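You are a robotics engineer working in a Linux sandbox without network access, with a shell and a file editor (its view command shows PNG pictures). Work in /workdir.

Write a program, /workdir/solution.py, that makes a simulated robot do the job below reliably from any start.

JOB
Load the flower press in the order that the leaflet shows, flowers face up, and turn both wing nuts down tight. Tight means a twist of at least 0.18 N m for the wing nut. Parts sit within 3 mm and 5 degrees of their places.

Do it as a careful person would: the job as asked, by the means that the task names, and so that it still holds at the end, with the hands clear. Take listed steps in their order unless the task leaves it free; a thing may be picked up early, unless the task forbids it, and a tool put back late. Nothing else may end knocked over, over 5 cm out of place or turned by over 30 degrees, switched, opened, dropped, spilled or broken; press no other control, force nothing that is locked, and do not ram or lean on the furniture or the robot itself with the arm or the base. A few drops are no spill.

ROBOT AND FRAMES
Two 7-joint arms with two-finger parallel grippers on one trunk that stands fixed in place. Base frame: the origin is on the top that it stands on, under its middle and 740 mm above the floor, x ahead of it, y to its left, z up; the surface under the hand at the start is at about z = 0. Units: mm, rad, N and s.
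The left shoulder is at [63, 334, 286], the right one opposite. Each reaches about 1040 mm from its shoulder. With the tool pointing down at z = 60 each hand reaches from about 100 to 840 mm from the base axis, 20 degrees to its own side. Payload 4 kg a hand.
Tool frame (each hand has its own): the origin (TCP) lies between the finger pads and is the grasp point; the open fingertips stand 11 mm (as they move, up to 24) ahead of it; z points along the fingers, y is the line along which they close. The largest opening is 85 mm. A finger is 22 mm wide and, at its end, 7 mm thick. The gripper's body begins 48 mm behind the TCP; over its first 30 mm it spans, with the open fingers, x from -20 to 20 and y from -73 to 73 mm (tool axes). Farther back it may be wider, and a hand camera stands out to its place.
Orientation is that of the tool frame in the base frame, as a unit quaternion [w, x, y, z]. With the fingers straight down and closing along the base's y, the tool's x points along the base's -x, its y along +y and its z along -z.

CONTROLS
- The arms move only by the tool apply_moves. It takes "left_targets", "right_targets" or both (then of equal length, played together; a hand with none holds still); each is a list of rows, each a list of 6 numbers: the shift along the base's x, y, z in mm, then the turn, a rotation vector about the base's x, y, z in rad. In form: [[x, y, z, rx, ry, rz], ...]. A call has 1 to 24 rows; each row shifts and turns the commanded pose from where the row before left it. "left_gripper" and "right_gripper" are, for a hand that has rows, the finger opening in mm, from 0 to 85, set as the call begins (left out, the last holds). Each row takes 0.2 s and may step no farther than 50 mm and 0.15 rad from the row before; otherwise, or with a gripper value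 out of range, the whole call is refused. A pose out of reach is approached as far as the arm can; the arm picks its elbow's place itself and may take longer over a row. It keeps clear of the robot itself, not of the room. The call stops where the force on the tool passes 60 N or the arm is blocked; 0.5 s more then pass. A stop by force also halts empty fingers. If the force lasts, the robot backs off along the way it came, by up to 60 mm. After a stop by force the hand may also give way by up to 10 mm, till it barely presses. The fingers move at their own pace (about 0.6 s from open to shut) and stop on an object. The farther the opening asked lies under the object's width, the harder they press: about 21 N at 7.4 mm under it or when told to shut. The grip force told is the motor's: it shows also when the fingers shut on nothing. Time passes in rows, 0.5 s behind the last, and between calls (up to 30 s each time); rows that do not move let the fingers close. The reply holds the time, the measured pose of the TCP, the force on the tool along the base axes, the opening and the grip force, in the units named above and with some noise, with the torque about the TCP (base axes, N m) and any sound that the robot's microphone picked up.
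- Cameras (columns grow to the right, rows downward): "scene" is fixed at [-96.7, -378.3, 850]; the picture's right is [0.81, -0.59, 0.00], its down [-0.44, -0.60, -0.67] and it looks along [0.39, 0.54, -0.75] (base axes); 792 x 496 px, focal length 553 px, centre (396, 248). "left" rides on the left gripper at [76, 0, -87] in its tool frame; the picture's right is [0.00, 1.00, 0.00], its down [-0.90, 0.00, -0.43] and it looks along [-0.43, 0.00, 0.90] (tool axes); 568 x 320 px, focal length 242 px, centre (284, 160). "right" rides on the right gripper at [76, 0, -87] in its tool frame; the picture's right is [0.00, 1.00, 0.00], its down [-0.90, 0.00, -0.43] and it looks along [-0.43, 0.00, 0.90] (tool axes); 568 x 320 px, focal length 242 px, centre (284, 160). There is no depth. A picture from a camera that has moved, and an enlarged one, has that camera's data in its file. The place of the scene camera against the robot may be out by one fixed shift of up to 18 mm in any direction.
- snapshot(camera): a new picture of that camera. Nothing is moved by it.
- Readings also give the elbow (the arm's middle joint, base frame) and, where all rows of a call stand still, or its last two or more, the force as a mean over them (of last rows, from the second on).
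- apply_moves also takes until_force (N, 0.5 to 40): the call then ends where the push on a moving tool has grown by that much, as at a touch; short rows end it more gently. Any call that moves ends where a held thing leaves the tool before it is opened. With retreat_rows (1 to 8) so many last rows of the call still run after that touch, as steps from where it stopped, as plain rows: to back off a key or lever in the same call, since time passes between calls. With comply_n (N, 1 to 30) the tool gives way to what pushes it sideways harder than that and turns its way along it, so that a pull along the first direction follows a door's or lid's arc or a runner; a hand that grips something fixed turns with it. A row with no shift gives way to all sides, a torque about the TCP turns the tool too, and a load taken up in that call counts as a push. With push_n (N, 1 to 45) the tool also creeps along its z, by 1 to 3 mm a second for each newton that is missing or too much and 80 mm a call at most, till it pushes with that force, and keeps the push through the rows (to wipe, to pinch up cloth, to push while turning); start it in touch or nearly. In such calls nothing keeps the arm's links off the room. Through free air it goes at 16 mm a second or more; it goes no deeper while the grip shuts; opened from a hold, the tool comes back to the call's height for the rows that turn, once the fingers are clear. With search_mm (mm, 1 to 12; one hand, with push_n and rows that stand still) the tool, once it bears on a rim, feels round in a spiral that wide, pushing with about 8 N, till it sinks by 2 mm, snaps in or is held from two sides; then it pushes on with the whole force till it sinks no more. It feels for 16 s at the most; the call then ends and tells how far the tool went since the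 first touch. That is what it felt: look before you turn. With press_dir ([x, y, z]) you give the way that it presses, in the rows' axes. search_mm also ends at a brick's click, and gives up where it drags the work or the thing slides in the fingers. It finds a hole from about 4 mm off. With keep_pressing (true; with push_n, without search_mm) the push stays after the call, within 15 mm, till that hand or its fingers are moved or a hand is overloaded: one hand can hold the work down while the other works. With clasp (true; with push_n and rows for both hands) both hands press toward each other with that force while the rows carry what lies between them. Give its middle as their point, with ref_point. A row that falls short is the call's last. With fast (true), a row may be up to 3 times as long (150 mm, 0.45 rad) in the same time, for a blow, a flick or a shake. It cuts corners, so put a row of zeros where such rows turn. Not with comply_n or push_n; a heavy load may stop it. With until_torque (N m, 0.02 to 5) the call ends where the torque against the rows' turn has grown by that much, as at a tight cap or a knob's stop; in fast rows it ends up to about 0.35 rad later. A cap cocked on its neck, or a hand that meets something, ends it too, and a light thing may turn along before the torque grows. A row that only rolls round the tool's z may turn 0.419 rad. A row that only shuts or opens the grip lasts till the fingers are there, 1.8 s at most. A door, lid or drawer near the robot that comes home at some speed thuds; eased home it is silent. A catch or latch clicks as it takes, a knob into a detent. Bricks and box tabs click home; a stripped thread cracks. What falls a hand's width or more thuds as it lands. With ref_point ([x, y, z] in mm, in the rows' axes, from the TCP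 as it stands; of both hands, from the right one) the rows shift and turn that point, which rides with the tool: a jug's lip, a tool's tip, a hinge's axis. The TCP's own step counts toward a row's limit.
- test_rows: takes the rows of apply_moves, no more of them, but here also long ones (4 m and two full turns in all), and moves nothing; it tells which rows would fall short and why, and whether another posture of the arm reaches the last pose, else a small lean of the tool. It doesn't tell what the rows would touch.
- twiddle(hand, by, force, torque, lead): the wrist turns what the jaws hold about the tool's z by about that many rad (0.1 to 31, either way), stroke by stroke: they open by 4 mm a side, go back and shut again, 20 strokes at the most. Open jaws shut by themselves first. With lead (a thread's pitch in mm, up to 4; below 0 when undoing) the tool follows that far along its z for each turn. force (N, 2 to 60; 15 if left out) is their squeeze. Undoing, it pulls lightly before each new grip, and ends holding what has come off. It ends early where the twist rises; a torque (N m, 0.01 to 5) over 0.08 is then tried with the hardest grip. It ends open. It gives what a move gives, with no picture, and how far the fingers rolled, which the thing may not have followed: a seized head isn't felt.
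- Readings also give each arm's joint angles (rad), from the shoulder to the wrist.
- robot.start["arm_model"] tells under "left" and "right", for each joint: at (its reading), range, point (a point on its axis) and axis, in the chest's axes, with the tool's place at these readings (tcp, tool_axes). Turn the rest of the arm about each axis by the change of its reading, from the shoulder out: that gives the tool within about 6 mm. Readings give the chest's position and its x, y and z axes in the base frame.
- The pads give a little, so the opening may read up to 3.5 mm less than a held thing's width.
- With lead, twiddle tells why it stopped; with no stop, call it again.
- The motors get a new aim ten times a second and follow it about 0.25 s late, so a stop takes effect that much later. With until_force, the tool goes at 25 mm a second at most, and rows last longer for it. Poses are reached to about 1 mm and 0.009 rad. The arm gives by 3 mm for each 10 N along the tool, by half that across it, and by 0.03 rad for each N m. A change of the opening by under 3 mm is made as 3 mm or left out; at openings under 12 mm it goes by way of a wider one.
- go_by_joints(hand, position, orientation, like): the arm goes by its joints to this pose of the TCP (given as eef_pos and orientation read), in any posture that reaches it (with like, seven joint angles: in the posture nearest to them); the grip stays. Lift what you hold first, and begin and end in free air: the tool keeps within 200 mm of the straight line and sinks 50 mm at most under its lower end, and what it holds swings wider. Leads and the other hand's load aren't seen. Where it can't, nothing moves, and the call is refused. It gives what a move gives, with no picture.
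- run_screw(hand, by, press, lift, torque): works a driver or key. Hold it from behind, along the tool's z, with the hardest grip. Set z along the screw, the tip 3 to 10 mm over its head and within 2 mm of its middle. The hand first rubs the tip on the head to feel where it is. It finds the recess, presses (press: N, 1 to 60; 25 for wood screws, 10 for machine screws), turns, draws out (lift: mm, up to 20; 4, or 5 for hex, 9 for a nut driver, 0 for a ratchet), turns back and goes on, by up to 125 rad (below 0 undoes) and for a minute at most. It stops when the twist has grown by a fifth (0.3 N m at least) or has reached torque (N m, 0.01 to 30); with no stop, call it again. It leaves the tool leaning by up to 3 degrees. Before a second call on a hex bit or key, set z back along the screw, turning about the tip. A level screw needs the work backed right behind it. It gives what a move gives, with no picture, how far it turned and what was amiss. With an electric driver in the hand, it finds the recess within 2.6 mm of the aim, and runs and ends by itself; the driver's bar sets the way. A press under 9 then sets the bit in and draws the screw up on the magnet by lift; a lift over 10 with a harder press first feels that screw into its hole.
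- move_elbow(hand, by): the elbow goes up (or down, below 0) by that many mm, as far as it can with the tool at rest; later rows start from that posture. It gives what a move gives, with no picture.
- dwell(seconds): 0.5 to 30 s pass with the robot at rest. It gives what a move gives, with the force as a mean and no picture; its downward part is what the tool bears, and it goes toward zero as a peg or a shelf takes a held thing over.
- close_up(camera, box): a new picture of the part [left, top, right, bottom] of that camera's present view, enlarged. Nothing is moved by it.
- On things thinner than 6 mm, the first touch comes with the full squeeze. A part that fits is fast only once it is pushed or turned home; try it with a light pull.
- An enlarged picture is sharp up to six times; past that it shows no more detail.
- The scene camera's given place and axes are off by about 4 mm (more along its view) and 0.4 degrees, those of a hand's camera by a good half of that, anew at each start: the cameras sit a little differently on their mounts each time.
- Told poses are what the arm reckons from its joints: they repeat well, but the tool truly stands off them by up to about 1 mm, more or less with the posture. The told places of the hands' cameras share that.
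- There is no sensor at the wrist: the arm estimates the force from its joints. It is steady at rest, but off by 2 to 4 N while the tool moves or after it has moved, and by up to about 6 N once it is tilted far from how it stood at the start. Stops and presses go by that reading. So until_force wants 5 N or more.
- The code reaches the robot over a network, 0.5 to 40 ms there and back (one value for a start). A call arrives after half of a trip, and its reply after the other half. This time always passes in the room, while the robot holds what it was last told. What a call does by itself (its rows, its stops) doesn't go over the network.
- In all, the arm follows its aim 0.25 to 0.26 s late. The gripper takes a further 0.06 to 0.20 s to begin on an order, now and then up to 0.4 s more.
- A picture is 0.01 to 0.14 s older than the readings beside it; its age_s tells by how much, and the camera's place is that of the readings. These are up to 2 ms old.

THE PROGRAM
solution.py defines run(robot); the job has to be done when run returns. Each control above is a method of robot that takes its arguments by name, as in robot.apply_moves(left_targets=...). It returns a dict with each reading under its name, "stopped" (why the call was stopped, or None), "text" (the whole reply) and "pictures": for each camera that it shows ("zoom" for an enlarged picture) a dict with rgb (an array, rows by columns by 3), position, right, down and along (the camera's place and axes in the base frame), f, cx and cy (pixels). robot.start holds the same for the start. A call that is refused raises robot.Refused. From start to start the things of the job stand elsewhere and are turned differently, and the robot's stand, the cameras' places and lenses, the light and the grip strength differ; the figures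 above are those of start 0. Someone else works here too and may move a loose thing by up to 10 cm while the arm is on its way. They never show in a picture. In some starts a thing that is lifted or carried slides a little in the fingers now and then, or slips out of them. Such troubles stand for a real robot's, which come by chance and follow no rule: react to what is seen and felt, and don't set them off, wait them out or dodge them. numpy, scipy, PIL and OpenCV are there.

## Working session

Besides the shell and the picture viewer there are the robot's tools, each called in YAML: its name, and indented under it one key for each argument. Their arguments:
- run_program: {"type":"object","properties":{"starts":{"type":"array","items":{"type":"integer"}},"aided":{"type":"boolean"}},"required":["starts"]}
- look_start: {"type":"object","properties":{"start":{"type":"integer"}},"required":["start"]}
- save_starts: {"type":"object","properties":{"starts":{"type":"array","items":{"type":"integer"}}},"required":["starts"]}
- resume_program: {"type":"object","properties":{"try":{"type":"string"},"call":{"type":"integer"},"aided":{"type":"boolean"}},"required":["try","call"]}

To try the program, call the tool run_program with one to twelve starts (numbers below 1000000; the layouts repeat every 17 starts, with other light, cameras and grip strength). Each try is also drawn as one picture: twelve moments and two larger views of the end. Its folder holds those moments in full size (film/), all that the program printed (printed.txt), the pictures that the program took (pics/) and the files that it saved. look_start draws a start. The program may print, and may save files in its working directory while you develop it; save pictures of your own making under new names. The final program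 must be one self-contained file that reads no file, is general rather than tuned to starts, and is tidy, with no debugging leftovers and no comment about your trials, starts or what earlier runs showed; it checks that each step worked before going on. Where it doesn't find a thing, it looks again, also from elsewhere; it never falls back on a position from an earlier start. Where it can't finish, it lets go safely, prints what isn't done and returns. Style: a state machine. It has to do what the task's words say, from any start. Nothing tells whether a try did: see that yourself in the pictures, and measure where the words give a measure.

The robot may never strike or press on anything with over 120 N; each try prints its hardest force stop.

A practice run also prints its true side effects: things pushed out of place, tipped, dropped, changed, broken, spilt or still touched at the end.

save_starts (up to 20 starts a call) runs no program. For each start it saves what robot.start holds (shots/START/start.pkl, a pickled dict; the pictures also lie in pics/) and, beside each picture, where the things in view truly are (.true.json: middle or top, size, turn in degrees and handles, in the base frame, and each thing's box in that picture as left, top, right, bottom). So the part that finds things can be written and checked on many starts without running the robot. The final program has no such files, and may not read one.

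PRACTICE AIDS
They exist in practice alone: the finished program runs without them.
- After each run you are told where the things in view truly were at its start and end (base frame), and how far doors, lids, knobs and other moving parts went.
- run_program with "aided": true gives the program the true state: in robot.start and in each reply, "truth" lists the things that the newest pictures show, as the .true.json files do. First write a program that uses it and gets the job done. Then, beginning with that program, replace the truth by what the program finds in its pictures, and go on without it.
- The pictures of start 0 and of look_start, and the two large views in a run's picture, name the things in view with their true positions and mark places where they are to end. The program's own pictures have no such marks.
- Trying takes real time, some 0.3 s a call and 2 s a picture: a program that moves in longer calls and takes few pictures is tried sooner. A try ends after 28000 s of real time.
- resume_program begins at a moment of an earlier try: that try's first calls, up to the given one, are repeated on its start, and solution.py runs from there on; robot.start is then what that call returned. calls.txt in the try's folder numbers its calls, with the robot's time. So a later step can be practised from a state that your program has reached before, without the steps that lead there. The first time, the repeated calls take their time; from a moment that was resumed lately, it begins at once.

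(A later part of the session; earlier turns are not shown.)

```bash
cd /workdir && cat dev/p1_base.py dev/p2_arms.py dev/p3_kit.py
```

```text
"""Load a flower press in the leaflet's order and tighten its two wing nuts.

The file has five parts: the kit's measures, the arms, the pictures, finding things, and the
state machine that does the job. Lengths are in mm, angles in rad, poses are 4 x 4 matrices.
"""
import collections
import contextlib
import copy
import itertools
from dataclasses import dataclass
from typing import Callable

import cv2
import numpy as np
from scipy.spatial.transform import Rotation


# ---------------------------------------------------------------------------------------------
# Rigid frames
# ---------------------------------------------------------------------------------------------

DOWN = np.diag([1.0, -1.0, -1.0, 1.0])


def shift(x, y, z):
    pose = np.eye(4)
    pose[:3, 3] = x, y, z
    return pose


def turn(x, y, z):
    pose = np.eye(4)
    pose[:3, :3] = cv2.Rodrigues(np.array([x, y, z], float))[0]
    return pose


def nudge(step):
    """The pose of six numbers: a shift, then a rotation vector."""
    return shift(*step[:3]) @ turn(*step[3:])


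def grid(*axes):
    """All points that these coordinates make."""
    return np.array(list(itertools.product(*axes)), float)


def inverse(pose):
    result = np.eye(4)
    result[:3, :3] = pose[:3, :3].T
    result[:3, 3] = -pose[:3, :3].T @ pose[:3, 3]
    return result


def apply(pose, points):
    return np.asarray(points, float) @ pose[:3, :3].T + pose[:3, 3]


def difference(goal, start):
    """The shift and the rotation vector, in base axes, that lead from one pose to another."""
    spin = Rotation.from_matrix(goal[:3, :3] @ start[:3, :3].T).as_rotvec()
    return np.r_[goal[:3, 3] - start[:3, 3], spin]


def moved(pose, step):
    """The pose shifted and turned, in base axes, about its own origin."""
    result = turn(*step[3:]) @ pose
    result[:3, 3] = pose[:3, 3] + step[:3]
    return result


def raised(pose, height):
    return shift(0, 0, height) @ pose


def wrap(angle, period=2 * np.pi):
    return (angle + period / 2) % period - period / 2


def heading(pose):
    """The yaw of a thing that lies about flat, or of a tool that points down or ahead."""
    up = 1 if pose[2, 2] > 0.5 else -1
    return np.arctan2(pose[1, 0] - up * pose[0, 1], pose[0, 0] + up * pose[1, 1])


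def tilt(pose):
    return np.arccos(np.clip(pose[2, 2], -1, 1))


def flat_pose(x, y, z, yaw):
    return shift(x, y, z) @ turn(0, 0, yaw)


def tool_pose(x, y, z, yaw, lean=0.0):
    """Fingers down, the camera's side toward yaw; a positive lean lifts the camera."""
    return flat_pose(x, y, z, yaw) @ DOWN @ turn(0, lean, 0)


def either_way(pose):
    """A part looks and fits the same after half a turn."""
    return [pose, pose @ turn(0, 0, np.pi)]


def aligned(pose, other):
    return max(either_way(pose), key=lambda way: way[:3, 0] @ other[:3, 0])


def first(items):
    return items[0]


class Trouble(Exception):
    """A step did not work, and the state machine has to look at things anew."""


# ---------------------------------------------------------------------------------------------
# The arms
# ---------------------------------------------------------------------------------------------

SIDES = ("left", "right")
FULL_OPENING = 85.0
FINGER_HALF_WIDTH = 11.0
ROW_SHIFT, ROW_TURN, ROW_ROLL = 42.0, 0.14, 0.2
ROWS_PER_CALL, ROWS_PER_LEG = 24, 7
FREE_HEIGHT = 350.0
STILL = [0.0] * 6
TOUCH_FORCE = 6.0
SAG, GIVE_WAY = 0.3, 0.06
ROUGHLY = 45.0

# The hand camera's nominal place on the tool; its axes are the picture's right, down and along.
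CAMERA_MOUNT = np.array([[0.0, -0.9021, -0.4314, 76.0],
                         [1.0, 0.0, 0.0, 0.0],
                         [0.0, -0.4314, 0.9021, -87.0],
                         [0.0, 0.0, 0.0, 1.0]])

# The table's mat lies a little turned against the robot. Walls stand along its right and far edges.
MAT_AXES, MAT_SIZE = turn(0, 0, 0.2), np.array([780.0, 1055.0])
MAT_CORNER = (-40.0, -505.0)

# Where a hand waits, out of the other's way, with its camera over its half of the table.
WAITING = {"left": tool_pose(270, 570, 440, 1.75, 0.0), "right": tool_pose(330, -260, 450, -1.4, 0.2)}


def fingertip(opening):
    """How far the fingertips stand ahead of the TCP; they swing on links of 57 mm."""
    return np.sqrt(57.15 ** 2 - (opening / 2 - 5.2) ** 2) - 32.3


def row_count(step, pace):
    return max(1, int(np.ceil(max(np.linalg.norm(step[:3]) / pace, np.linalg.norm(step[3:]) / ROW_TURN))))


def split(step, pace):
    """Equal rows that make up a step."""
    count = row_count(step, pace)
    return [step / count] * count


def capsule(start, end, radius, count):
    """Balls (x, y, z, radius) along a line."""
    return np.c_[np.linspace(start, end, count), np.full(count, float(radius))]


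def gap(balls, others):
    if not len(balls) or not len(others):
        return np.inf
    distance = np.linalg.norm(balls[:, None, :3] - others[None, :, :3], axis=2)
    return (distance - balls[:, None, 3] - others[None, :, 3]).min()


def hand_balls(opening):
    """The fingers, the gripper, the hand camera and the wrist's housing, in the tool frame."""
    balls = [(0, 0, -68, 36), (0, 0, -105, 42), (0, 0, -145, 42), (84, 0, -102, 26),
             (56, 24, -165, 27), (56, -24, -165, 27)]
    for side in (-1, 1):
        balls += [(0, side * (opening / 2 + 8), 0, 13), (0, side * (opening / 2.4 + 18), -28, 19),
                  (0, side * (opening / 5 + 34), -58, 22)]
    return np.array(balls, float)


MAST = np.vstack([capsule((-8, 0, 5), (-8, 0, 40), 52, 2), capsule((-90, 0, 105), (55, 0, 105), 31, 6),
                  capsule((0, 0, 115), (-190, 0, 900), 22, 22)])


class Arm:
    """One arm: what it can reach, and the moves that it makes."""

    def __init__(self, rig, side):
        self.rig, self.side = rig, side
        model = rig.robot.start["arm_model"][side]
        points = np.array(model["point"]) + rig.reading["chest position"]
        self.sign = -np.sign(model["axis"][0][2])
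        self.shoulder = np.r_[points[0, :2], points[1, 2]]
        self.upper = np.linalg.norm(points[3] - points[1])
        self.fore = np.linalg.norm(points[5] - points[3])
        self.wrist_to_tool = np.linalg.norm(np.subtract(model["tcp"], model["point"][5]))
        self.column = capsule(self.shoulder * [1, 1, 0.1], self.shoulder, 48, 7)
        self.mount = CAMERA_MOUNT
        self.calibrated = False
        self.load = np.zeros((0, 4))

    @property
    def other(self):
        return self.rig.arms[SIDES[self.side == "left"]]

    def read(self, name):
        return self.rig.reading[f"{self.side}_{name}"]

    @property
    def pose(self):
        pose = shift(*self.read("eef_pos"))
        pose[:3, :3] = Rotation.from_quat(np.roll(self.read("orientation"), -1)).as_matrix()
        return pose

    @property
    def opening(self):
        return self.read("opening")

    # What is in reach

    def wrist(self, pose):
        return pose[:3, 3] - pose[:3, 2] * self.wrist_to_tool

    def posture(self, pose):
        """The joint angles and the elbow's place for a pose, with the elbow up."""
        way = self.wrist(pose) - self.shoulder
        bearing, out = np.arctan2(way[1], way[0]), np.hypot(way[0], way[1])
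        bend = np.arccos(np.clip((way @ way - self.upper ** 2 - self.fore ** 2) / (2 * self.upper * self.fore), -1, 1))
        lift = np.arctan2(out, way[2]) - np.arctan2(self.fore * np.sin(bend), self.upper + self.fore * np.cos(bend))
        rest = (turn(0, -lift - bend, 0) @ turn(0, 0, -bearing) @ pose)[:3, :3] * [-1, -1, 1]
        joints = np.array([-self.sign * bearing, lift, 0.0, bend, self.sign * np.arctan2(rest[1, 2], rest[0, 2]),
                           tilt(rest), self.sign * np.arctan2(rest[2, 1], -rest[2, 0])])
        elbow = self.shoulder + self.upper * np.r_[np.sin(lift) * np.array([np.cos(bearing), np.sin(bearing)]),
                                                   np.cos(lift)]
        return joints, elbow

    def limbs(self, pose, elbow):
        wrist = self.wrist(pose)
        return np.vstack([capsule(self.shoulder, elbow, 48, 8), capsule(elbow, wrist, 46, 6),
                          capsule(wrist, apply(pose, (0, 0, -150)), 42, 4)])

    @staticmethod
    def hand(pose, opening, load):
        balls = np.vstack([hand_balls(opening), load])
        return np.c_[apply(pose, balls[:, :3]), balls[:, 3]]

    def body(self, with_hand=True):
        """Balls that cover the arm as it stands now."""
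        limbs = np.vstack([self.column, self.limbs(self.pose, np.array(self.read("elbow")))])
        return np.vstack([limbs, self.hand(self.pose, self.opening, self.load)]) if with_hand else limbs[:-4]

    def waiting_body(self):
        pose = WAITING[self.side]
        return np.vstack([self.column, self.limbs(pose, self.posture(pose)[1]),
                          self.hand(pose, FULL_OPENING, self.load)]) + (0, 0, 0, 15)

    def strain(self, pose, opening=60.0, load=None):
        """Near 0 for an easy pose; it passes 1 where joints run out or the arm comes too close to something."""
        joints, elbow = self.posture(pose)
        limbs = self.limbs(pose, elbow)
        hand = self.hand(pose, opening, self.load if load is None else load)
        fixed = np.vstack([MAST, self.rig.furniture, self.other.waiting_body()])
        moving = np.vstack([limbs[2:], hand])
        room = min(gap(moving, fixed), gap(hand, np.vstack([self.column, limbs[:6]])),
                   np.min(self.rig.margins(moving[:, :3])[:, 1:3] - moving[:, 3:]))
        height = (hand[:6, 2] - hand[:6, 3]).min()
        shares = [(abs(joints[0]) - 1.9) / 0.7, (joints[3] - 2.25) / 0.23, (0.9 - joints[3]) / 0.5,
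                  (abs(joints[4]) - 0.8) / 0.9, (0.45 - joints[5]) / 0.33, (joints[5] - 1.8) / 0.19,
                  (abs(joints[6]) - 2.4) / 0.52, (30 - room) / 32, (55 - height) / 30]
        return float(np.sum(np.maximum(shares, 0) ** 2))

    # Moves

    def command(self, rows, opening=None, **options):
        """Play rows, in as many calls as they need. Returns why they stopped, or None."""
        if opening is not None:
            options[f"{self.side}_gripper"] = float(opening)
        for index in range(0, len(rows), ROWS_PER_CALL):
            chunk = [[float(value) for value in row] for row in rows[index:index + ROWS_PER_CALL]]
            reply = self.rig.call("apply_moves", **{f"{self.side}_targets": chunk}, **options)
            if reply["stopped"]:
                return reply["stopped"]
        return None

    def check(self, stopped):
        """An empty hand's stop for a lost load only means that its fingers had touched something."""
        if stopped and (len(self.load) or "left the tool" not in stopped):
            raise Trouble(f"the {self.side} hand {stopped.split(';')[0]}")

    def line(self, goal, pace=ROW_SHIFT, opening=None, **options):
        return self.command(split(difference(goal, self.pose), pace), opening, **options)

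    def error(self, goal):
        """How far the tool is off a pose, with a turn counted as the shift it makes 100 mm away."""
        step = difference(goal, self.pose)
        return np.hypot(np.linalg.norm(step[:3]), 100 * np.linalg.norm(step[3:]))

    def reach(self, goal, pace=ROW_SHIFT, opening=None, within=6.0):
        """A straight move through free air that has to arrive, corrected until it is close enough."""
        for _ in range(4):
            self.check(self.line(goal, pace, opening))
            if self.error(goal) < within:
                return
        if self.error(goal) > max(within, 2.5):
            raise Trouble(f"the {self.side} hand falls short by {self.error(goal):.0f} mm")

    def feel_down_to(self, goal):
        """Go slowly toward a pose until something is touched. Returns the height still missing."""
        self.line(goal, pace=5.0, until_force=TOUCH_FORCE)
        return self.pose[2, 3] - goal[2, 3]

    def set_fingers(self, opening):
        self.command([STILL], opening)
        return self.opening

    def roll(self, angle, push=None):
        """Turn the tool about the vertical. Under a push it also gives way to the side force that it feels."""
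        count = int(np.ceil(abs(angle) / ROW_ROLL))
        rows = [[0, 0, 0, 0, 0, angle / count] for _ in range(count)]
        if push:
            give = GIVE_WAY * np.array(self.read("wrist_force")[:2])
            self.check(self.command([[*give, 0, 0, 0, 0]] + rows, push_n=push, keep_pressing=True))
        else:
            self.check(self.command(rows))

    def ease_off(self):
        """Take back a push, so that the tool does not plunge when its fingers open."""
        self.command([[0, 0, np.clip(SAG * self.read("wrist_force")[2], 0.1, 10), 0, 0, 0], STILL])

    def rise_to(self, height):
        pose = self.pose
        if pose[2, 3] < height - 3:
            self.line(raised(pose, height - pose[2, 3]), pace=25.0)

    def raise_elbow(self):
        """Turning the tool swings the elbow aside, where it could meet the leaflet or a wall."""
        for _ in range(2):
            if np.linalg.norm(self.posture(self.pose)[1] - self.read("elbow")) > 55:
                self.rig.call("move_elbow", hand=self.side, by=200.0)

    def arc(self, start, goal, bulge, hump):
        """Poses, a row apart, that swing the wrist round the shoulder and keep the last joint off its stop."""
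        def spread(pose):
            way = self.wrist(pose) - self.shoulder
            bearing, yaw = np.arctan2(way[1], way[0]), heading(pose)
            lean = difference(inverse(tool_pose(0, 0, 0, yaw)) @ pose, np.eye(4))[3:]
            return np.r_[bearing, np.hypot(way[0], way[1]), pose[2, 3], wrap(yaw - bearing), lean]

        def gather(share):
            bearing, out, height, roll, *lean = source + share * (target - source)
            swell = np.sin(np.pi * share)
            pose = tool_pose(0, 0, 0, bearing + roll) @ turn(*lean)
            pose[:2, 3] = (self.shoulder[:2] + (out + bulge * swell) * np.array([np.cos(bearing), np.sin(bearing)])
                           + pose[:2, 2] * self.wrist_to_tool)
            pose[2, 3] = height + hump * swell ** 0.7
            return pose

        source, target = spread(start), spread(goal)
        if abs(source[3]) > 2.2:
            stop = -self.sign * np.sign(self.read("joint angles")[6]) * np.pi
            source[3] = wrap(source[3] - stop) + stop
        count = 1
        while True:
            poses = [gather(share) for share in np.linspace(0, 1, count + 1)]
            excess = max(row_count(difference(b, a), ROW_SHIFT) for a, b in zip(poses, poses[1:]))
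            if excess <= 1:
                return poses[1:]
            count += max(1, count // 5)

    def follow(self, poses, opening):
        """Pass through poses in short calls, with the elbow kept up. Tells whether the tool kept to them."""
        for index in range(0, len(poses), ROWS_PER_LEG):
            self.raise_elbow()
            leg = [self.pose] + poses[index:index + ROWS_PER_LEG]
            rows = [row for a, b in zip(leg, leg[1:]) for row in split(difference(b, a), 1.15 * ROW_SHIFT)]
            self.check(self.command(rows, opening))
            if self.error(leg[-1]) > 60:
                return False
        self.raise_elbow()
        return True

    def go_by_joints(self, goal):
        quaternion = np.roll(Rotation.from_matrix(goal[:3, :3]).as_quat(), 1)
        try:
            self.rig.call("go_by_joints", hand=self.side, position=goal[:3, 3].tolist(),
                          orientation=quaternion.tolist(), like=self.posture(goal)[0].tolist())
        except self.rig.robot.Refused as refusal:
            raise Trouble(f"the {self.side} hand has no way there: {refusal}") from None

    def travel(self, goal, opening=None, within=6.0):
        """Go to a pose above the things on the table, by the easiest of a few arcs."""
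        start, ways = self.pose, []
        ends = max(self.strain(start, self.opening), self.strain(goal, self.opening))
        for bulge, hump in ((0, 0), (0, 70), (70, 0), (-70, 0), (70, 70), (-70, 70), (0, 170), (120, 170), (0, 280)):
            poses = self.arc(start, goal, bulge, hump)
            worst = max(self.strain(pose, self.opening) for pose in poses)
            ways.append((worst + (abs(bulge) + hump) / 500, poses))
            if worst < ends + 0.2:
                break
        if not self.follow(min(ways, key=first)[1], opening):
            self.rise_to(FREE_HEIGHT)
            self.go_by_joints(raised(goal, max(0, FREE_HEIGHT - goal[2, 3])))
        if self.error(goal) > within:
            self.reach(goal, opening=opening, within=within)

    def withdraw(self):
        goal = WAITING[self.side]
        if self.error(goal) > ROUGHLY:
            self.rise_to(130)
            self.travel(goal, None if len(self.load) else FULL_OPENING, ROUGHLY)


class Rig:
    """The robot, its newest readings, and what stands in the arms' way."""

    def __init__(self, robot):
        self.robot = robot
        self.reading = robot.start
        self.furniture = np.zeros((0, 4))
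        self.mat_corner = np.array(MAT_CORNER)
        self.mat_tones = {}
        self.arms = {side: Arm(self, side) for side in SIDES}

    def margins(self, points):
        """How far points lie inside the mat's near, right, far and left edges."""
        inside = apply(inverse(MAT_AXES), points)[..., :2] - self.mat_corner
        return np.concatenate([inside, MAT_SIZE - inside], axis=-1)

    def on_mat(self, points):
        return self.margins(points).min(axis=-1) > 15

    def call(self, control, **arguments):
        reply = getattr(self.robot, control)(**arguments)
        if "clock" in reply:
            self.reading = reply
        return reply



# ---------------------------------------------------------------------------------------------
# The kit. A part's frame lies in the middle of its underside, with x along its length.
# ---------------------------------------------------------------------------------------------

@dataclass(frozen=True)
class Kind:
    name: str
    length: float
    width: float
    height: float
    hole: float = 0.0
    colour: str = ""
    marks: str = ""

    @property
    def half(self):
        return np.array([self.length, self.width, self.height]) / 2


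BASE = Kind("press base", 204, 80, 16, 0, "orange")
VENT = Kind("vent card", 190, 54, 4, 5.5, "pale")
VIOLET = Kind("violet blotter", 190, 54, 4, 5.5, "pale", "violet")
FELT = Kind("felt pad", 190, 54, 4, 5.5, "green")
DAISY = Kind("daisy blotter", 190, 54, 4, 5.5, "pink", "pale")
BOARD = Kind("top board", 204, 58, 12, 5.0, "orange", "pale")
NUT = Kind("wing nut", 39, 14.8, 9.5, 4.0, "gold")
WINGS = Kind("toppled wing nut", 6, 39, 3.3)
KNOB = Kind("knob", 28, 28, 34)

LAYERS = (VENT, VIOLET, FELT, DAISY, VENT, BOARD)
ENDS = (-1, 1)
POST_X, POST_RADIUS, POST_TOP = 80.0, 4.0, 59.0
STACK_TOP = BASE.height + sum(kind.height for kind in LAYERS)
REST_HEIGHT, LEVEL = 12.0, 0.07
NUT_FLAT, NUT_MIDDLE, WING_TIP = np.pi / 8, 7.0, 15.5
THREAD_PITCH, THREAD_START = 1.25, 55.4


@dataclass(eq=False)
class Thing:
    kind: Kind
    pose: np.ndarray
    face_up: bool = True
    likeness: float = 1.0

    @property
    def place(self):
        return self.pose[:3, 3]

    @property
    def on_rest(self):
        return self.kind in LAYERS and tilt(self.pose) < LEVEL and abs(self.place[2] - REST_HEIGHT) < 2.5

    @property
    def backed(self):
        """Whether it lies flat on something that leaves the fingertips no room below it."""
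        return tilt(self.pose) < LEVEL and not self.on_rest

    def solid(self, margin=0.0):
        """The corners of the thing's box."""
        corners = grid(*[(-half - margin, half + margin) for half in self.kind.half])
        return apply(self.pose, corners + (0, 0, self.kind.height / 2))

    def distance(self, points):
        """From points to the thing's box."""
        inside = apply(inverse(self.pose), points) - (0, 0, self.kind.height / 2)
        return np.linalg.norm(np.maximum(np.abs(inside) - self.kind.half, 0), axis=-1)


def same(thing, other):
    """Whether two sightings are of one thing."""
    way = np.r_[thing.place[:2] - other.place[:2], 0]
    near = np.linalg.norm(way) < 28 if thing.kind is NUT else other.distance(other.place + way) < 20
    return near and thing.kind.colour == other.kind.colour


# The leaflet's frame lies in the middle of its lower edge, x to the reader's right, y away from them.
LEAFLET_WIDTH, LEAFLET_HEIGHT, LEAFLET_SLOPE = 420.0, 297.0, 1.1


def on_leaflet(across, up, depth=(0,)):
    """Points of the sheet, in the leaflet's frame."""
    return apply(turn(LEAFLET_SLOPE, 0, 0), grid(across, up, depth))


def leaflet_balls(pose):
    points = on_leaflet(np.linspace(-195, 195, 12), np.linspace(12, LEAFLET_HEIGHT - 12, 9), (-8,))
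    return np.c_[apply(pose, points), np.full(len(points), 26.0)]


def leaflet_solid(pose):
    sheet = on_leaflet((-LEAFLET_WIDTH / 2 - 8, LEAFLET_WIDTH / 2 + 8), (0, LEAFLET_HEIGHT))
    return apply(pose, np.vstack([sheet, sheet * (1, 1.4, 0)]))
```

run_program:
  starts: [11,0,14,15,4,3]

```text
start 11: the program ran to its end; ended at 1342 s after 1299 calls; force stops 0; side effects: none; picture: runs/020_start11/film.png
truly, at the start (base frame, mm): press base middle [299.0, -19.0, 30.0], turned -65.0 degrees; vent card middle [406.0, -274.0, 14.0], turned -76.0 degrees; violet blotter middle [215.0, 222.0, 14.0], turned -63.0 degrees; felt pad middle [373.0, 301.0, 14.0], turned -63.0 degrees; daisy blotter middle [320.0, -296.0, 14.0], turned -76.0 degrees; vent card middle [294.0, 261.0, 14.0], turned -63.0 degrees; top board middle [491.0, -253.0, 29.0], turned -76.0 degrees; wing nut middle [174.0, 127.0, 11.0], turned 102.0 degrees; wing nut middle [156.0, -65.0, 11.0], turned -50.0 degrees; flower press leaflet middle [615.0, 58.0, 133.0], turned -79.0 degrees; slatted rest middle [406.0, -274.0, 6.0], turned -76.0 degrees; slatted rest middle [294.0, 261.0, 6.0], turned -63.0 degrees
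truly, at the end (base frame, mm): press base middle [299.0, -11.0, 30.0], turned -69.0 degrees; vent card middle [300.0, -12.0, 18.0], turned -69.0 degrees; violet blotter middle [299.0, -11.0, 22.0], turned -69.0 degrees; felt pad middle [298.0, -10.0, 26.0], turned 111.0 degrees; daisy blotter middle [299.0, -10.0, 30.0], turned -69.0 degrees; top board middle [300.0, -12.0, 53.0], turned -69.0 degrees; wing nut middle [270.0, 63.0, 58.0], turned 180.0 degrees; wing nut middle [328.0, -86.0, 58.0], turned 6.0 degrees; teal letter middle [136.0, 586.0, 42.0], turned -83.0 degrees; wooden bird middle [295.0, 659.0, 22.0], turned -67.0 degrees
285 Setback: the press is not where it was
777 Setback: the wing nut does not lie well in the fingers
824 Setback: the wing nut does not lie well in the fingers
858 Setback: the wing nut does not lie well in the fingers
1342 The press is loaded and both wing nuts are tight.

start 0: the program ran to its end; ended at 1030 s after 784 calls; force stops 0; side effects: none; picture: runs/020_start0/film.png
truly, at the start (base frame, mm): press base middle [193.0, 173.0, 30.0], turned 134.0 degrees; vent card middle [383.0, -128.0, 14.0], turned -67.0 degrees; violet blotter middle [176.0, 389.0, 14.0], turned -58.0 degrees; felt pad middle [324.0, 484.0, 14.0], turned -58.0 degrees; daisy blotter middle [302.0, -163.0, 14.0], turned -67.0 degrees; vent card middle [250.0, 437.0, 14.0], turned -58.0 degrees; top board middle [477.0, -197.0, 26.0], turned -87.0 degrees; wing nut middle [128.0, 93.0, 11.0], turned -70.0 degrees; wing nut middle [249.0, 1.0, 11.0], turned -29.0 degrees; slatted rest middle [383.0, -128.0, 6.0], turned -67.0 degrees; flower press leaflet middle [607.0, 185.0, 133.0], turned -82.0 degrees; slatted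 rest middle [250.0, 437.0, 6.0], turned -58.0 degrees
truly, at the end (base frame, mm): press base middle [193.0, 173.0, 30.0], turned 134.0 degrees; vent card middle [192.0, 173.0, 18.0], turned -46.0 degrees; violet blotter middle [173.0, 234.0, 22.0], turned -70.0 degrees; felt pad middle [475.0, 579.0, 14.0], turned -56.0 degrees; daisy blotter middle [302.0, -163.0, 14.0], turned -67.0 degrees; vent card middle [391.0, 529.0, 14.0], turned -57.0 degrees; top board middle [477.0, -197.0, 26.0], turned -87.0 degrees; wing nut middle [128.0, 93.0, 11.0], turned -70.0 degrees; wing nut middle [249.0, 1.0, 11.0], turned -29.0 degrees
149 Setback: the right hand stopped in row 5 (right hand): the held thing left the tool
211 Setback: the press is not where it was
266 Setback: the press is not where it was
336 Setback: the press is not where it was
1026 Giving up: 'pick' keeps failing.
1030 Not done: the felt pad is not in the press; the daisy blotter is not in the press; the ven

start 14: the program ran to its end; ended at 1084 s after 1071 calls; force stops 0; side effects: none; picture: runs/020_start14/film.png
truly, at the start (base frame, mm): press base middle [341.0, 146.0, 30.0], turned -79.0 degrees; vent card middle [308.0, -157.0, 14.0], turned -72.0 degrees; violet blotter middle [195.0, 423.0, 14.0], turned -72.0 degrees; felt pad middle [362.0, 477.0, 14.0], turned -72.0 degrees; daisy blotter middle [224.0, -184.0, 14.0], turned -72.0 degrees; vent card middle [278.0, 450.0, 14.0], turned -72.0 degrees; top board middle [379.0, -155.0, 29.0], turned 107.0 degrees; wing nut middle [173.0, 74.0, 11.0], turned 40.0 degrees; wing nut middle [238.0, 32.0, 11.0], turned -95.0 degrees; flower press leaflet middle [615.0, 199.0, 133.0], turned -79.0 degrees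; slatted rest middle [308.0, -157.0, 6.0], turned -72.0 degrees; slatted rest middle [278.0, 450.0, 6.0], turned -72.0 degrees
truly, at the end (base frame, mm): press base middle [331.0, 147.0, 30.0], turned -81.0 degrees; violet blotter middle [330.0, 146.0, 22.0], turned -81.0 degrees; felt pad middle [332.0, 146.0, 26.0], turned -81.0 degrees; top board middle [330.0, 147.0, 53.0], turned 99.0 degrees; wing nut middle [318.0, 226.0, 58.0], turned 112.0 degrees; wing nut middle [343.0, 68.0, 58.0], turned -77.0 degrees
740 Setback: the fingers did not close on the wing nut as they should
1084 The press is loaded and both wing nuts are tight.

start 15: the program ran to its end; ended at 1749 s after 1570 calls; force stops 1, the hardest at 60 N; side effects: none; picture: runs/020_start15/film.png
truly, at the start (base frame, mm): press base middle [124.0, 59.0, 30.0], turned -41.0 degrees; vent card middle [372.0, -157.0, 14.0], turned -101.0 degrees; violet blotter middle [214.0, 379.0, 14.0], turned -57.0 degrees; felt pad middle [362.0, 474.0, 14.0], turned -57.0 degrees; daisy blotter middle [286.0, -142.0, 14.0], turned -100.0 degrees; vent card middle [288.0, 426.0, 14.0], turned -57.0 degrees; top board middle [449.0, -168.0, 29.0], turned 67.0 degrees; wing nut middle [204.0, 125.0, 11.0], turned 107.0 degrees; wing nut middle [264.0, 60.0, 11.0], turned -39.0 degrees; slatted rest middle [373.0, -158.0, 6.0], turned -100.0 degrees; flower press leaflet middle [615.0, 200.0, 133.0], turned -79.0 degrees; slatted rest middle [288.0, 426.0, 6.0], turned -57.0 degrees
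truly, at the end (base frame, mm): press base middle [122.0, 51.0, 30.0], turned -41.0 degrees; vent card middle [122.0, 52.0, 34.0], turned -41.0 degrees; violet blotter middle [122.0, 51.0, 22.0], turned -41.0 degrees; felt pad middle [122.0, 51.0, 26.0], turned -41.0 degrees; daisy blotter middle [123.0, 51.0, 30.0], turned 139.0 degrees; vent card middle [122.0, 51.0, 18.0], turned 139.0 degrees; top board middle [122.0, 51.0, 53.0], turned -41.0 degrees; wing nut middle [182.0, -1.0, 58.0], turned 124.0 degrees; wing nut middle [51.0, 37.0, 7.0], turned 105.0 degrees
119 Setback: the press is not where it was
176 Setback: the vent card does not lie well in the fingers
178 Setback: the right hand stopped in row 4 (right hand): the held thing left the tool
254 Setback: the right hand stopped in row 4 (right hand): the held thing left the tool
1741 Giving up: 'survey' keeps failing.
1749 Not done: a wing nut is not tight.

start 4: the program ran to its end; ended at 873 s after 751 calls; force stops 1, the hardest at 79 N; side effects: none; picture: runs/020_start4/film.png
truly, at the start (base frame, mm): press base middle [377.0, -30.0, 30.0], turned -79.0 degrees; vent card middle [423.0, -334.0, 14.0], turned -60.0 degrees; violet blotter middle [178.0, 197.0, 14.0], turned -60.0 degrees; felt pad middle [331.0, 284.0, 14.0], turned -60.0 degrees; daisy blotter middle [347.0, -378.0, 14.0], turned -60.0 degrees; vent card middle [254.0, 240.0, 14.0], turned -60.0 degrees; top board middle [475.0, -272.0, 29.0], turned 134.0 degrees; wing nut middle [230.0, -144.0, 11.0], turned 113.0 degrees; wing nut middle [296.0, -221.0, 11.0], turned 47.0 degrees; flower press leaflet middle [650.0, 23.0, 133.0], turned -79.0 degrees; slatted rest middle [423.0, -334.0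, 6.0], turned -60.0 degrees; slatted rest middle [254.0, 240.0, 6.0], turned -60.0 degrees
truly, at the end (base frame, mm): press base middle [361.0, -231.0, 30.0], turned 24.0 degrees; vent card middle [361.0, -231.0, 18.0], turned 24.0 degrees; violet blotter middle [361.0, -231.0, 22.0], turned 24.0 degrees; felt pad middle [361.0, -231.0, 26.0], turned 24.0 degrees; daisy blotter middle [361.0, -230.0, 30.0], turned 24.0 degrees; top board middle [361.0, -231.0, 53.0], turned -156.0 degrees; wing nut middle [434.0, -199.0, 65.0], turned 125.0 degrees; wing nut middle [513.0, -520.0, 11.0], turned -27.0 degrees; pink letter middle [235.0, 645.0, 42.0], turned -73.0 degrees; teal letter middle [172.0, 551.0, 42.0], turned -83.0 degrees; wooden bird middle [331.0, 623.0, 22.0], turned -67.0 degrees; purple letter middle [145.0, 638.0, 42.0], turned -76.0 degrees
258 Setback: the press is not where it was
394 Setback: the wing nut does not go onto its post
432 Setback: the left hand has no way there: it found no way there; nothing moved
470 Setback: the fingers did not close on the wing nut as they should
867 Giving up: 'recover' keeps failing.
873 Not done: a wing nut is not tight; a wing nut is not tight.

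start 3: the program ran to its end; ended at 1546 s after 1427 calls; force stops 0; side effects: none; picture: runs/020_start3/film.png
truly, at the start (base frame, mm): press base middle [328.0, 64.0, 30.0], turned -85.0 degrees; vent card middle [445.0, -205.0, 14.0], turned -93.0 degrees; violet blotter middle [220.0, 375.0, 14.0], turned -85.0 degrees; felt pad middle [396.0, 390.0, 14.0], turned -85.0 degrees; daisy blotter middle [357.0, -200.0, 14.0], turned -93.0 degrees; vent card middle [308.0, 382.0, 14.0], turned -85.0 degrees; top board middle [536.0, -301.0, 26.0], turned 58.0 degrees; wing nut middle [143.0, 146.0, 11.0], turned 176.0 degrees; wing nut middle [125.0, -65.0, 11.0], turned -105.0 degrees; flower press leaflet middle [615.0, 129.0, 133.0], turned -79.0 degrees; slatted rest middle [445.0, -205.0, 6.0], turned -93.0 degrees; slatted rest middle [308.0, 382.0, 6.0], turned -85.0 degrees
truly, at the end (base frame, mm): press base middle [322.0, 63.0, 30.0], turned -87.0 degrees; vent card middle [322.0, 63.0, 18.0], turned 93.0 degrees; violet blotter middle [322.0, 63.0, 22.0], turned -87.0 degrees; felt pad middle [322.0, 64.0, 26.0], turned 93.0 degrees; daisy blotter middle [321.0, 63.0, 30.0], turned 93.0 degrees; top board middle [322.0, 63.0, 53.0], turned -87.0 degrees; wing nut middle [318.0, 143.0, 58.0], turned -164.0 degrees; wing nut middle [326.0, -17.0, 58.0], turned -179.0 degrees
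322 Setback: the top board is not where it seemed to be
392 Setback: the wing nut does not lie well in the fingers
436 Setback: the wing nut does not lie well in the fingers
477 Setback: the fingers did not close on the wing nut as they should
1546 The press is loaded and both wing nuts are tight.
```

```bash
cd /workdir && cat dev/p4_views.py dev/p5_find.py dev/p5b_fit.py
```

```text
# ---------------------------------------------------------------------------------------------
# Pictures
# ---------------------------------------------------------------------------------------------

# The middle and the spread of each colour's tones (see View.measure_tones).
COLOURS = {"mat": ((0.0, 0.0, -0.1), (0.07, 0.07, 0.45)),
           "pale": ((0.11, -0.18, 0.45), (0.06, 0.07, 0.28)),
           "green": ((-0.26, -0.47, 0.05), (0.10, 0.13, 0.40)),
           "pink": ((0.48, 0.01, 0.12), (0.12, 0.09, 0.35)),
           "violet": ((0.45, 0.55, -0.5), (0.15, 0.20, 0.35)),
           "orange": ((0.45, -0.52, -0.1), (0.07, 0.10, 0.30)),
           "beech": ((0.28, -0.46, 0.3), (0.05, 0.10, 0.18)),
           "gold": ((0.37, -1.05, -0.3), (0.13, 0.27, 0.55))}
LABEL = {name: number for number, name in enumerate(COLOURS)}
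NO_COLOUR, UNSEEN = -1, -2


def finger_solids(opening):
    """Corner points of convex solids that cover the fingers, in the tool frame."""
    pad, tip = opening / 2, fingertip(opening)
    sections = [[(11.5, pad - 0.5, tip), (11.5, pad + 8, tip), (11.5, pad - 0.5, tip - 39)],
                [(9, pad + 4, tip - 4), (9, pad + 15, tip - 9), (13, pad + 23, tip - 40), (13, pad, tip - 38)],
                [(18, pad - 1, tip - 43), (13, pad + 25, tip - 38), (18, 72, -65), (18, 12, -70)],
                [(17, 0, -49), (17, 40, -49), (17, 40, -70), (17, 0, -70)]]
    return [np.array([(way * x, side * y, z) for x, y, z in section for way in (-1, 1)])
            for section in sections for side in (-1, 1)]


class View:
    """A picture, the pose of its camera, and the pixels that the robot hides."""

    def __init__(self, picture, rig, arm=None):
        self.rig, self.arm, self.focal = rig, arm, picture["f"]
        self.centre = np.array([picture["cx"], picture["cy"]]) - 0.5
        self.rgb = np.asarray(picture["rgb"], np.float32)
        self.size = np.array(self.rgb.shape[1::-1])
        self.told = shift(*picture["position"])
        self.told[:3, :3] = np.c_[picture["right"], picture["down"], picture["along"]]
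        self.tool = arm.pose if arm else None
        self.trust = 1.0 if arm else 0.85
        self.free = self.mask(np.vstack([MAST] + [each.body(each is not arm) for each in rig.arms.values()]))
        if arm:
            for solid in finger_solids(arm.opening):
                self.hide(apply(self.tool, solid))
        self.tones = self.measure_tones()
        self.labels = self.name_colours()

    @property
    def pose(self):
        return self.tool @ self.arm.mount if self.arm else self.told

    def project(self, points, pose=None):
        seen = apply(inverse(self.pose if pose is None else pose), points)
        return seen[..., :2] / np.maximum(seen[..., 2:], 1.0) * self.focal + self.centre

    def rays(self, stride):
        """Unit directions of every so many pixels."""
        columns, rows = np.meshgrid(*(np.arange(stride / 2 - 0.5, size, stride) for size in self.size))
        rays = np.dstack([columns - self.centre[0], rows - self.centre[1], np.full(rows.shape, self.focal)])
        return rays @ self.pose[:3, :3].T / np.linalg.norm(rays, axis=2, keepdims=True)

    def mask(self, balls):
        way = balls[:, :3] - self.pose[:3, 3]
        tangent = np.sum(way ** 2, axis=1) - (balls[:, 3] + 4) ** 2
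        hidden = np.any(self.rays(4) @ way[tangent > 0].T > np.sqrt(tangent[tangent > 0]), axis=2)
        return cv2.resize(np.uint8(~hidden), self.size.tolist(), interpolation=cv2.INTER_NEAREST)

    def hide(self, solid):
        """Take the picture of a convex solid out of the usable pixels."""
        outline = cv2.convexHull(np.int32(np.clip(self.project(solid), -9000, 9000).round()))
        cv2.fillConvexPoly(self.free, outline, 0)

    @staticmethod
    def sample(image, pixels):
        flat = np.float32(pixels).reshape(-1, pixels.shape[-2], 2)
        return cv2.remap(image, flat, None, cv2.INTER_LINEAR).reshape(pixels.shape[:-1] + image.shape[2:])

    def shows(self, pixels):
        return self.sample(self.free * 255, pixels) > 250

    def measure_tones(self):
        """Logarithms of red over green, of blue over green and of green, each less that of the table's mat."""
        logs = np.log(cv2.GaussianBlur(self.rgb, (0, 0), 0.6) + 8)
        tones = np.dstack([logs[..., 0] - logs[..., 1], logs[..., 2] - logs[..., 1], logs[..., 1]])
        rays, eye, memory = self.rays(4), self.pose[:3, 3], self.rig.mat_tones
        pixels = self.project(eye + rays * 100)
        usable = self.rig.on_mat(eye - rays * eye[2] / np.minimum(rays[..., 2:], -0.01)) & self.shows(pixels)
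        table = self.sample(tones, pixels)[usable]
        if self.arm not in memory and len(table) > 200:
            by_blueness = table[np.argsort(table[:, 1] - table[:, 0])]
            memory[self.arm] = np.median(by_blueness[int(0.6 * len(table)):int(0.9 * len(table))], axis=0)
        usual = memory.get(self.arm, np.float32([-0.04, 0.1, 4.8]))
        mat = table[np.all(np.abs(table - usual) < (0.06, 0.06, 0.6), axis=1)]
        return tones - (np.median(mat, axis=0) if len(mat) > 200 else usual)

    def name_colours(self):
        """The number of each pixel's nearest colour, or NO_COLOUR."""
        distances = np.array([np.sum(((self.tones - np.float32(middle)) / np.float32(spread)) ** 2, axis=2)
                              for middle, spread in COLOURS.values()])
        labels = np.where(distances.min(axis=0) < 14, distances.argmin(axis=0), NO_COLOUR)
        labels[self.rgb[..., :2].min(axis=2) > 245] = LABEL["pale"]
        return labels.astype(np.int8)

    def colours_at(self, points):
        """The colour's number at each point, or UNSEEN."""
        pixels = np.rint(self.project(points)).astype(np.int32)
        inside = np.all((pixels >= 0) & (pixels < self.size), axis=-1)
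        columns, rows = np.moveaxis(pixels * inside[..., None], -1, 0)
        return np.where(inside & (self.free[rows, columns] > 0), self.labels[rows, columns], UNSEEN)

    def covers(self, thing):
        return np.mean(self.colours_at(apply(thing.pose, border(thing.kind, 0, thing.kind.height))) != UNSEEN) > 0.8

    def without(self, *solids):
        """The same picture, less what these solids hide."""
        view = copy.copy(self)
        view.free = self.free.copy()
        for solid in solids:
            view.hide(solid)
        return view


def look(rig, arm=None):
    """A picture by a hand's camera, or else by the scene camera."""
    camera = arm.side if arm else "scene"
    return View(rig.call("snapshot", camera=camera)["pictures"][camera], rig, arm)


def look_closely(arm, point, size):
    """An enlarged picture, so many mm high, round a point."""
    lens = arm.rig.robot.start["pictures"][arm.side]
    seen = apply(inverse(arm.pose @ arm.mount), point)
    whole = np.array(np.shape(lens["rgb"])[1::-1])
    half = np.minimum(np.array([1.4, 1.0]) * size / 2 * lens["f"] / max(seen[2], 60), whole / 2)
    middle = np.clip(seen[:2] / max(seen[2], 60) * lens["f"] + (lens["cx"], lens["cy"]), half, whole - half)
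    box = [int(edge) for edge in (*middle - half, *middle + half)]
    return View(arm.rig.call("close_up", camera=arm.side, box=box)["pictures"]["zoom"], arm.rig, arm)


# ---------------------------------------------------------------------------------------------
# Finding things by their colours. A pattern is a list of (points, colour, whether it is wanted).
# ---------------------------------------------------------------------------------------------

RASTER = 8


def border(kind, margin, height):
    """Points along a part's outline, a margin outside it."""
    length, width = kind.half[:2] + margin
    return np.vstack([grid(np.linspace(-length, length, 9), (-width, width), (height,)),
                      grid((-length, length), np.linspace(-0.6 * width, 0.6 * width, 4), (height,))])


def part_pattern(kind):
    return [(np.vstack([border(kind, -4, kind.height), border(kind, -9, kind.height)]), kind.colour, True),
            (border(kind, 7, kind.height), kind.colour, False)]


def press_pattern(top, height):
    """The base, with the upper face of its topmost layer at this height."""
    if top is BASE:
        return part_pattern(BASE)
    rim = [] if top is BOARD else [(border(BASE, -3, BASE.height), "orange", True)]
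    return rim + [(np.vstack([border(top, -4, height), border(top, -9, height)]), top.colour, True),
                  (border(BASE, 9, BASE.height), "orange", False)]


def leaflet_pattern():
    edge = np.linspace(-200, 200, 17)
    return [(on_leaflet(edge, (9,)), "pale", True), (grid(edge, (-12,), (0,)), "pale", False),
            (on_leaflet((-202, 202), (10, 40, 80, 130, 190)), "pale", True),
            (on_leaflet((-224, 224), (2, 10, 18)), "pale", False)]


def likeness(views, pattern, places, height):
    """From 0 to 1, how well the pictures show a pattern at each of the places (x, y, yaw)."""
    cos, sin = np.cos(places[:, 2:]), np.sin(places[:, 2:])
    score = np.ones(len(places))
    for points, colour, wanted in pattern:
        x, y, z = points.T
        world = np.dstack([places[:, :1] + cos * x - sin * y, places[:, 1:2] + sin * x + cos * y,
                           np.broadcast_to(z + height, (len(places), len(z)))])
        labels = np.hstack([view.colours_at(world) for view in views])
        seen = np.sum(labels != UNSEEN, axis=1)
        right = np.sum(labels == LABEL[colour], axis=1)
        right = right if wanted else seen - right
        score *= right / np.maximum(seen, (0.7 if wanted else 0.5) * len(points))
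    return score


def search(views, pattern, seeds, yaws, height, count):
    """The best few distinct matches of a pattern, as (likeness, pose)."""
    places = np.c_[np.repeat(seeds, len(yaws), axis=0), np.tile(yaws, len(seeds))]
    scores, found = likeness(views, pattern, places, height), []
    for _ in range(count if len(places) else 0):
        if scores.max() < 0.2:
            break
        place = places[scores.argmax()]
        scores[np.linalg.norm(places[:, :2] - place[:2], axis=1) < 40] = 0
        for size in (4.0, 2.0, 1.0):
            near = place + grid(*[range(-2, 3)] * 3) * (size, size, size / 100)
            local = likeness(views, pattern, near, height)
            place = near[local > local.max() - 0.02].mean(axis=0)
        found.append((local.max(), flat_pose(place[0], place[1], height, place[2])))
    return sorted(found, key=lambda match: -match[0])


def table_points(height):
    """A raster, along the mat's axes, of all places where the mat can lie."""
    return apply(MAT_AXES, np.dstack(np.meshgrid(np.arange(0, 760, RASTER), np.arange(-760, 600, RASTER), [height])))


def seeds_of(view, colour, height):
    """Places on the mat with a good share of a colour about them."""
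    points = table_points(height)
    share = cv2.blur(np.float32(view.colours_at(points) == LABEL[colour]), (7, 7))
    return points[(share > 0.25) & view.rig.on_mat(points)][:, :2]


def find_mat_edge(views):
    """Where the mat's right edge lies across the table; in doubt, nearer to the robot."""
    points = table_points(0)
    bare = np.any([view.colours_at(points) == LABEL["mat"] for view in views], axis=0)
    count, patches = cv2.connectedComponents(cv2.morphologyEx(np.uint8(bare), cv2.MORPH_OPEN, np.ones((3, 3))))
    if count < 2:
        return 0.0
    across = points[patches == 1 + np.bincount(patches.ravel())[1:].argmax()] @ MAT_AXES[:3, 1]
    return max(across.min(), across.max() - MAT_SIZE[1])


HALF_TURN = np.arange(0, np.pi, np.pi / 24)
MIDDLE = grid(np.linspace(-60, 60, 25), (-9, -4, 4, 9), (0,))


def find_leaflet(views):
    seeds = grid(np.arange(300, 740, 16), np.arange(-480, 590, 30))
    matches = search(views, leaflet_pattern(), seeds, np.arange(-2.5, -0.6, 0.08), 0.0, 8)
    return matches[0][1] if matches and matches[0][0] > 0.4 else None


def find_press(view, top, height):
    """The best match of the press, as (likeness, pose)."""
    seeds = seeds_of(view, top.colour, height)
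    return (search([view], press_pattern(top, height), seeds, HALF_TURN, 0.0, 3) + [(0.0, None)])[0]


def marked(view, kind, pose):
    """Whether the middle of a part shows the marks that this kind has on its face."""
    labels = view.colours_at(apply(pose, MIDDLE + (0, 0, kind.height)))
    return np.sum(labels == LABEL[kind.marks]) > 0.1 * max(np.sum(labels != UNSEEN), 30)


def face_up(view, kind, pose):
    return not kind.marks or marked(view, kind, pose)


def find_layers(view, height=10.0):
    """The cards and the top board that a picture shows."""
    found = []
    for kind in (VENT, FELT, DAISY, BOARD):
        seeds = seeds_of(view, kind.colour, height + kind.height)
        for score, pose in search([view], part_pattern(kind), seeds, HALF_TURN, height, 5 if kind is VENT else 3):
            seen = VIOLET if kind is VENT and marked(view, VIOLET, pose) else kind
            if score > 0.4:
                found.append(Thing(seen, pose, face_up(view, seen, pose), score))
    return found


def gold_patches(view, height):
    """The rays to gold patches that would have about a nut's size at this height."""
    gold = cv2.morphologyEx(np.uint8(view.labels == LABEL["gold"]) & view.free, cv2.MORPH_CLOSE, np.ones((3, 3)))
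    _, _, stats, centres = cv2.connectedComponentsWithStats(gold)
    rays = np.c_[(centres[1:] - view.centre) / view.focal, np.ones(len(centres) - 1)] @ view.pose[:3, :3].T
    depths = (height - view.pose[2, 3]) / np.minimum(rays[:, 2], -0.01)
    areas = stats[1:, cv2.CC_STAT_AREA] * (depths / view.focal) ** 2
    return [ray / np.linalg.norm(ray) for area, ray in zip(areas, rays) if 70 < area < 1000]


def find_nuts(view):
    found, eye = [], view.pose[:3, 3]
    for ray in gold_patches(view, NUT_MIDDLE):
        place = eye + ray * (NUT_MIDDLE - eye[2]) / ray[2]
        core = place + np.vstack([circle(12) * radius for radius in (4, 6, 8)])
        depth = -np.median(view.sample(view.tones, view.project(core))[:, 1])
        score = np.mean(view.colours_at(core) == LABEL["gold"]) * np.clip((depth - 0.35) / 0.25, 0, 1)
        if score > 0.3:
            found.append(Thing(NUT, shift(*place[:2], 0), True, score))
    return found


# ---------------------------------------------------------------------------------------------
# Measuring poses by edges
# ---------------------------------------------------------------------------------------------

# How far a pose may be off its first guess: the shift and the turn, in the part's own axes.
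ON_TABLE = (10, 10, 0.3, 0.001, 0.001, 0.1)
UNMOVED = (1, 1, 0.3, 0.001, 0.001, 0.008)
ON_POSTS = (3, 3, 3, 0.01, 0.01, 0.03)
ANYHOW = (10, 10, 8, 0.12, 0.12, 0.1)
IN_HAND = (8, 1.5, 5, 0.01, 0.15, 0.02)
MOUNT_SPREAD = (3, 3, 3, 0.005, 0.005, 0.005)


@dataclass
class Outline:
    """Points of a part's upper edges, the outward normals there, and the height of the walls below."""
    points: np.ndarray
    normals: np.ndarray
    wall: float
    colour: str


def circle(count):
    angles = (np.arange(count) + 0.5) * 2 * np.pi / count
    return np.c_[np.cos(angles), np.sin(angles), np.zeros(count)]


def outline_of(kind):
    length, width, _ = kind.half
    points, normals = [], []
    for side in (-1, 1):
        along = grid(np.linspace(4 - length, length - 4, 48), (side * width,), (kind.height,))
        across = grid((side * length,), np.linspace(3 - width, width - 3, 24), (kind.height,))
        points += [along, across]
        normals += [np.tile((0, side, 0), (len(along), 1)), np.tile((side, 0, 0), (len(across), 1))]
        if kind.hole:
            points.append(circle(20) * kind.hole + (side * POST_X, 0, kind.height))
            normals.append(-circle(20))
    return Outline(np.vstack(points), np.vstack(normals), kind.height, kind.colour)


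def trace(view, outline, pose, camera, reach):
    """Find an outline's edges within some mm of where they are expected.

    Returns how many of its points the picture covers, and for those with an edge: the points,
    the edge's pixels, its normals in the picture and its uncertainty in pixels.
    """
    def project(points):
        return view.project(apply(pose, points), camera)

    eye = apply(inverse(pose), camera[:3, 3])
    wall_shows = np.sum((eye - outline.points) * outline.normals, axis=1) > 0
    wall = np.linalg.norm(project(outline.points) - project(outline.points - (0, 0, outline.wall)), axis=1)
    points = outline.points - np.outer(wall_shows, (0, 0, outline.wall))
    pixels = project(points)
    across = (project(points + np.cross(outline.normals, (0, 0, 1))) - pixels)[:, ::-1] * (1, -1)
    across /= np.linalg.norm(across, axis=1, keepdims=True) + 1e-9
    across *= np.sign(np.sum(across * (project(points + outline.normals) - pixels), axis=1, keepdims=True))
    wall *= wall_shows * np.abs(np.sum(across * (pixels - project(outline.points)), axis=1)) / (wall + 1e-9)

    span = max(2.0, reach * view.focal / np.median(np.linalg.norm(eye - points, axis=1)))
    offsets = np.arange(-np.ceil(span) - 3, np.ceil(span) + 3.1, 0.5)
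    lines = pixels[:, None] + across[:, None] * offsets[:, None]
    covered = view.shows(lines)[:, np.abs(offsets) <= 3].all(axis=1)
    colour = sum(view.sample(view.rgb, lines + across[:, None, ::-1] * (side, -side)) for side in (-1, 0, 1)) / 3
    tones = view.sample(view.tones, lines)
    contrast = np.where(wall[:, None] > 1.5, 150 * np.linalg.norm(tones[:, 4:, :2] - tones[:, :-4, :2], axis=2),
                        np.linalg.norm(colour[:, 4:] - colour[:, :-4], axis=2))
    middle, spread = np.array(COLOURS[outline.colour])
    own = np.exp(-np.sum(((tones - middle) / spread)[..., :2] ** 2, axis=2) / 12)
    own = np.maximum(own, view.sample(np.float32(view.labels == LABEL[outline.colour]), lines))
    merit = (np.sqrt(contrast[:, 4:-4]) * np.minimum(own[:, :-12], own[:, 1:-11] + 0.3) * view.shows(lines)[:, 6:-6]
             * np.exp(-0.5 * (offsets[6:-6] / span) ** 2))
    peaks = (contrast[:, 4:-4] >= contrast[:, 3:-5]) & (contrast[:, 4:-4] > contrast[:, 5:-3])
    best = np.argmax(merit * peaks, axis=1)
    rows = np.arange(len(points))
    found = covered & ((merit * peaks)[rows, best] > 1.8)
    before, peak, after = (contrast[rows, best + 4 + step] for step in (-1, 0, 1))
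    offset = offsets[best + 6] + 0.25 * (after - before) / np.maximum(2 * peak - before - after, 1e-6)
    doubt = 0.35 + np.minimum(wall, 2.5) * 0.5 + 4 / np.maximum(peak, 1)
    return covered.sum(), (points[found], (pixels + across * offset[:, None])[found], across[found], doubt[found])


@dataclass
class Fit:
    pose: np.ndarray
    support: float
    doubt: float = 0.0
    mount: np.ndarray = None

    @property
    def sound(self):
        return self.support > 0.6 and self.doubt < 0.8


def fit_edges(views, outline, guess, spread, reach=8.0, calibrate=False):
    """The pose that best explains the edges in some pictures; on request also the camera's mount."""
    spread = np.r_[spread, MOUNT_SPREAD if calibrate else ()]
    state = np.zeros(len(spread))

    def cameras(state):
        return [view.pose @ nudge(state[6:]) if calibrate else view.pose for view in views]

    def misses(state, edges):
        pose = guess @ nudge(state[:6])
        return np.concatenate([np.sum((view.project(apply(pose, points), camera) - pixels) * across, axis=1) / doubt
                               for view, camera, (points, pixels, across, doubt) in zip(views, cameras(state), edges)])

    for stage in (reach, reach / 2, 2.0, 1.0):
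        covered, edges = zip(*[trace(view, outline, guess @ nudge(state[:6]), camera, stage)
                               for view, camera in zip(views, cameras(state))])
        for tolerance in (4 * stage, 2 * stage, max(stage, 1.5), max(stage / 2, 1.5)):
            miss = misses(state, edges)
            slopes = np.transpose([(misses(state + step * 1e-3, edges) - miss) / 1e-3 for step in np.diag(spread)])
            weights = 0.25 / (1 + (miss / tolerance) ** 2) ** 2
            firmness = slopes.T @ (slopes * weights[:, None]) + np.eye(len(spread))
            state -= spread * np.linalg.solve(firmness, slopes.T @ (weights * miss) + state / spread)
    hits = np.split(np.abs(misses(state, edges)) < 3, np.cumsum([len(points) for points, *_ in edges]))
    support = min([hit.sum() / count for hit, count in zip(hits, covered) if count > 30], default=0.0)
    doubt = (spread * np.sqrt(np.diag(np.linalg.inv(firmness))))[:2].max()
    mount = views[0].arm.mount @ nudge(state[6:]) if calibrate else None
    return Fit(guess @ nudge(state[:6]), support, doubt, mount)
```

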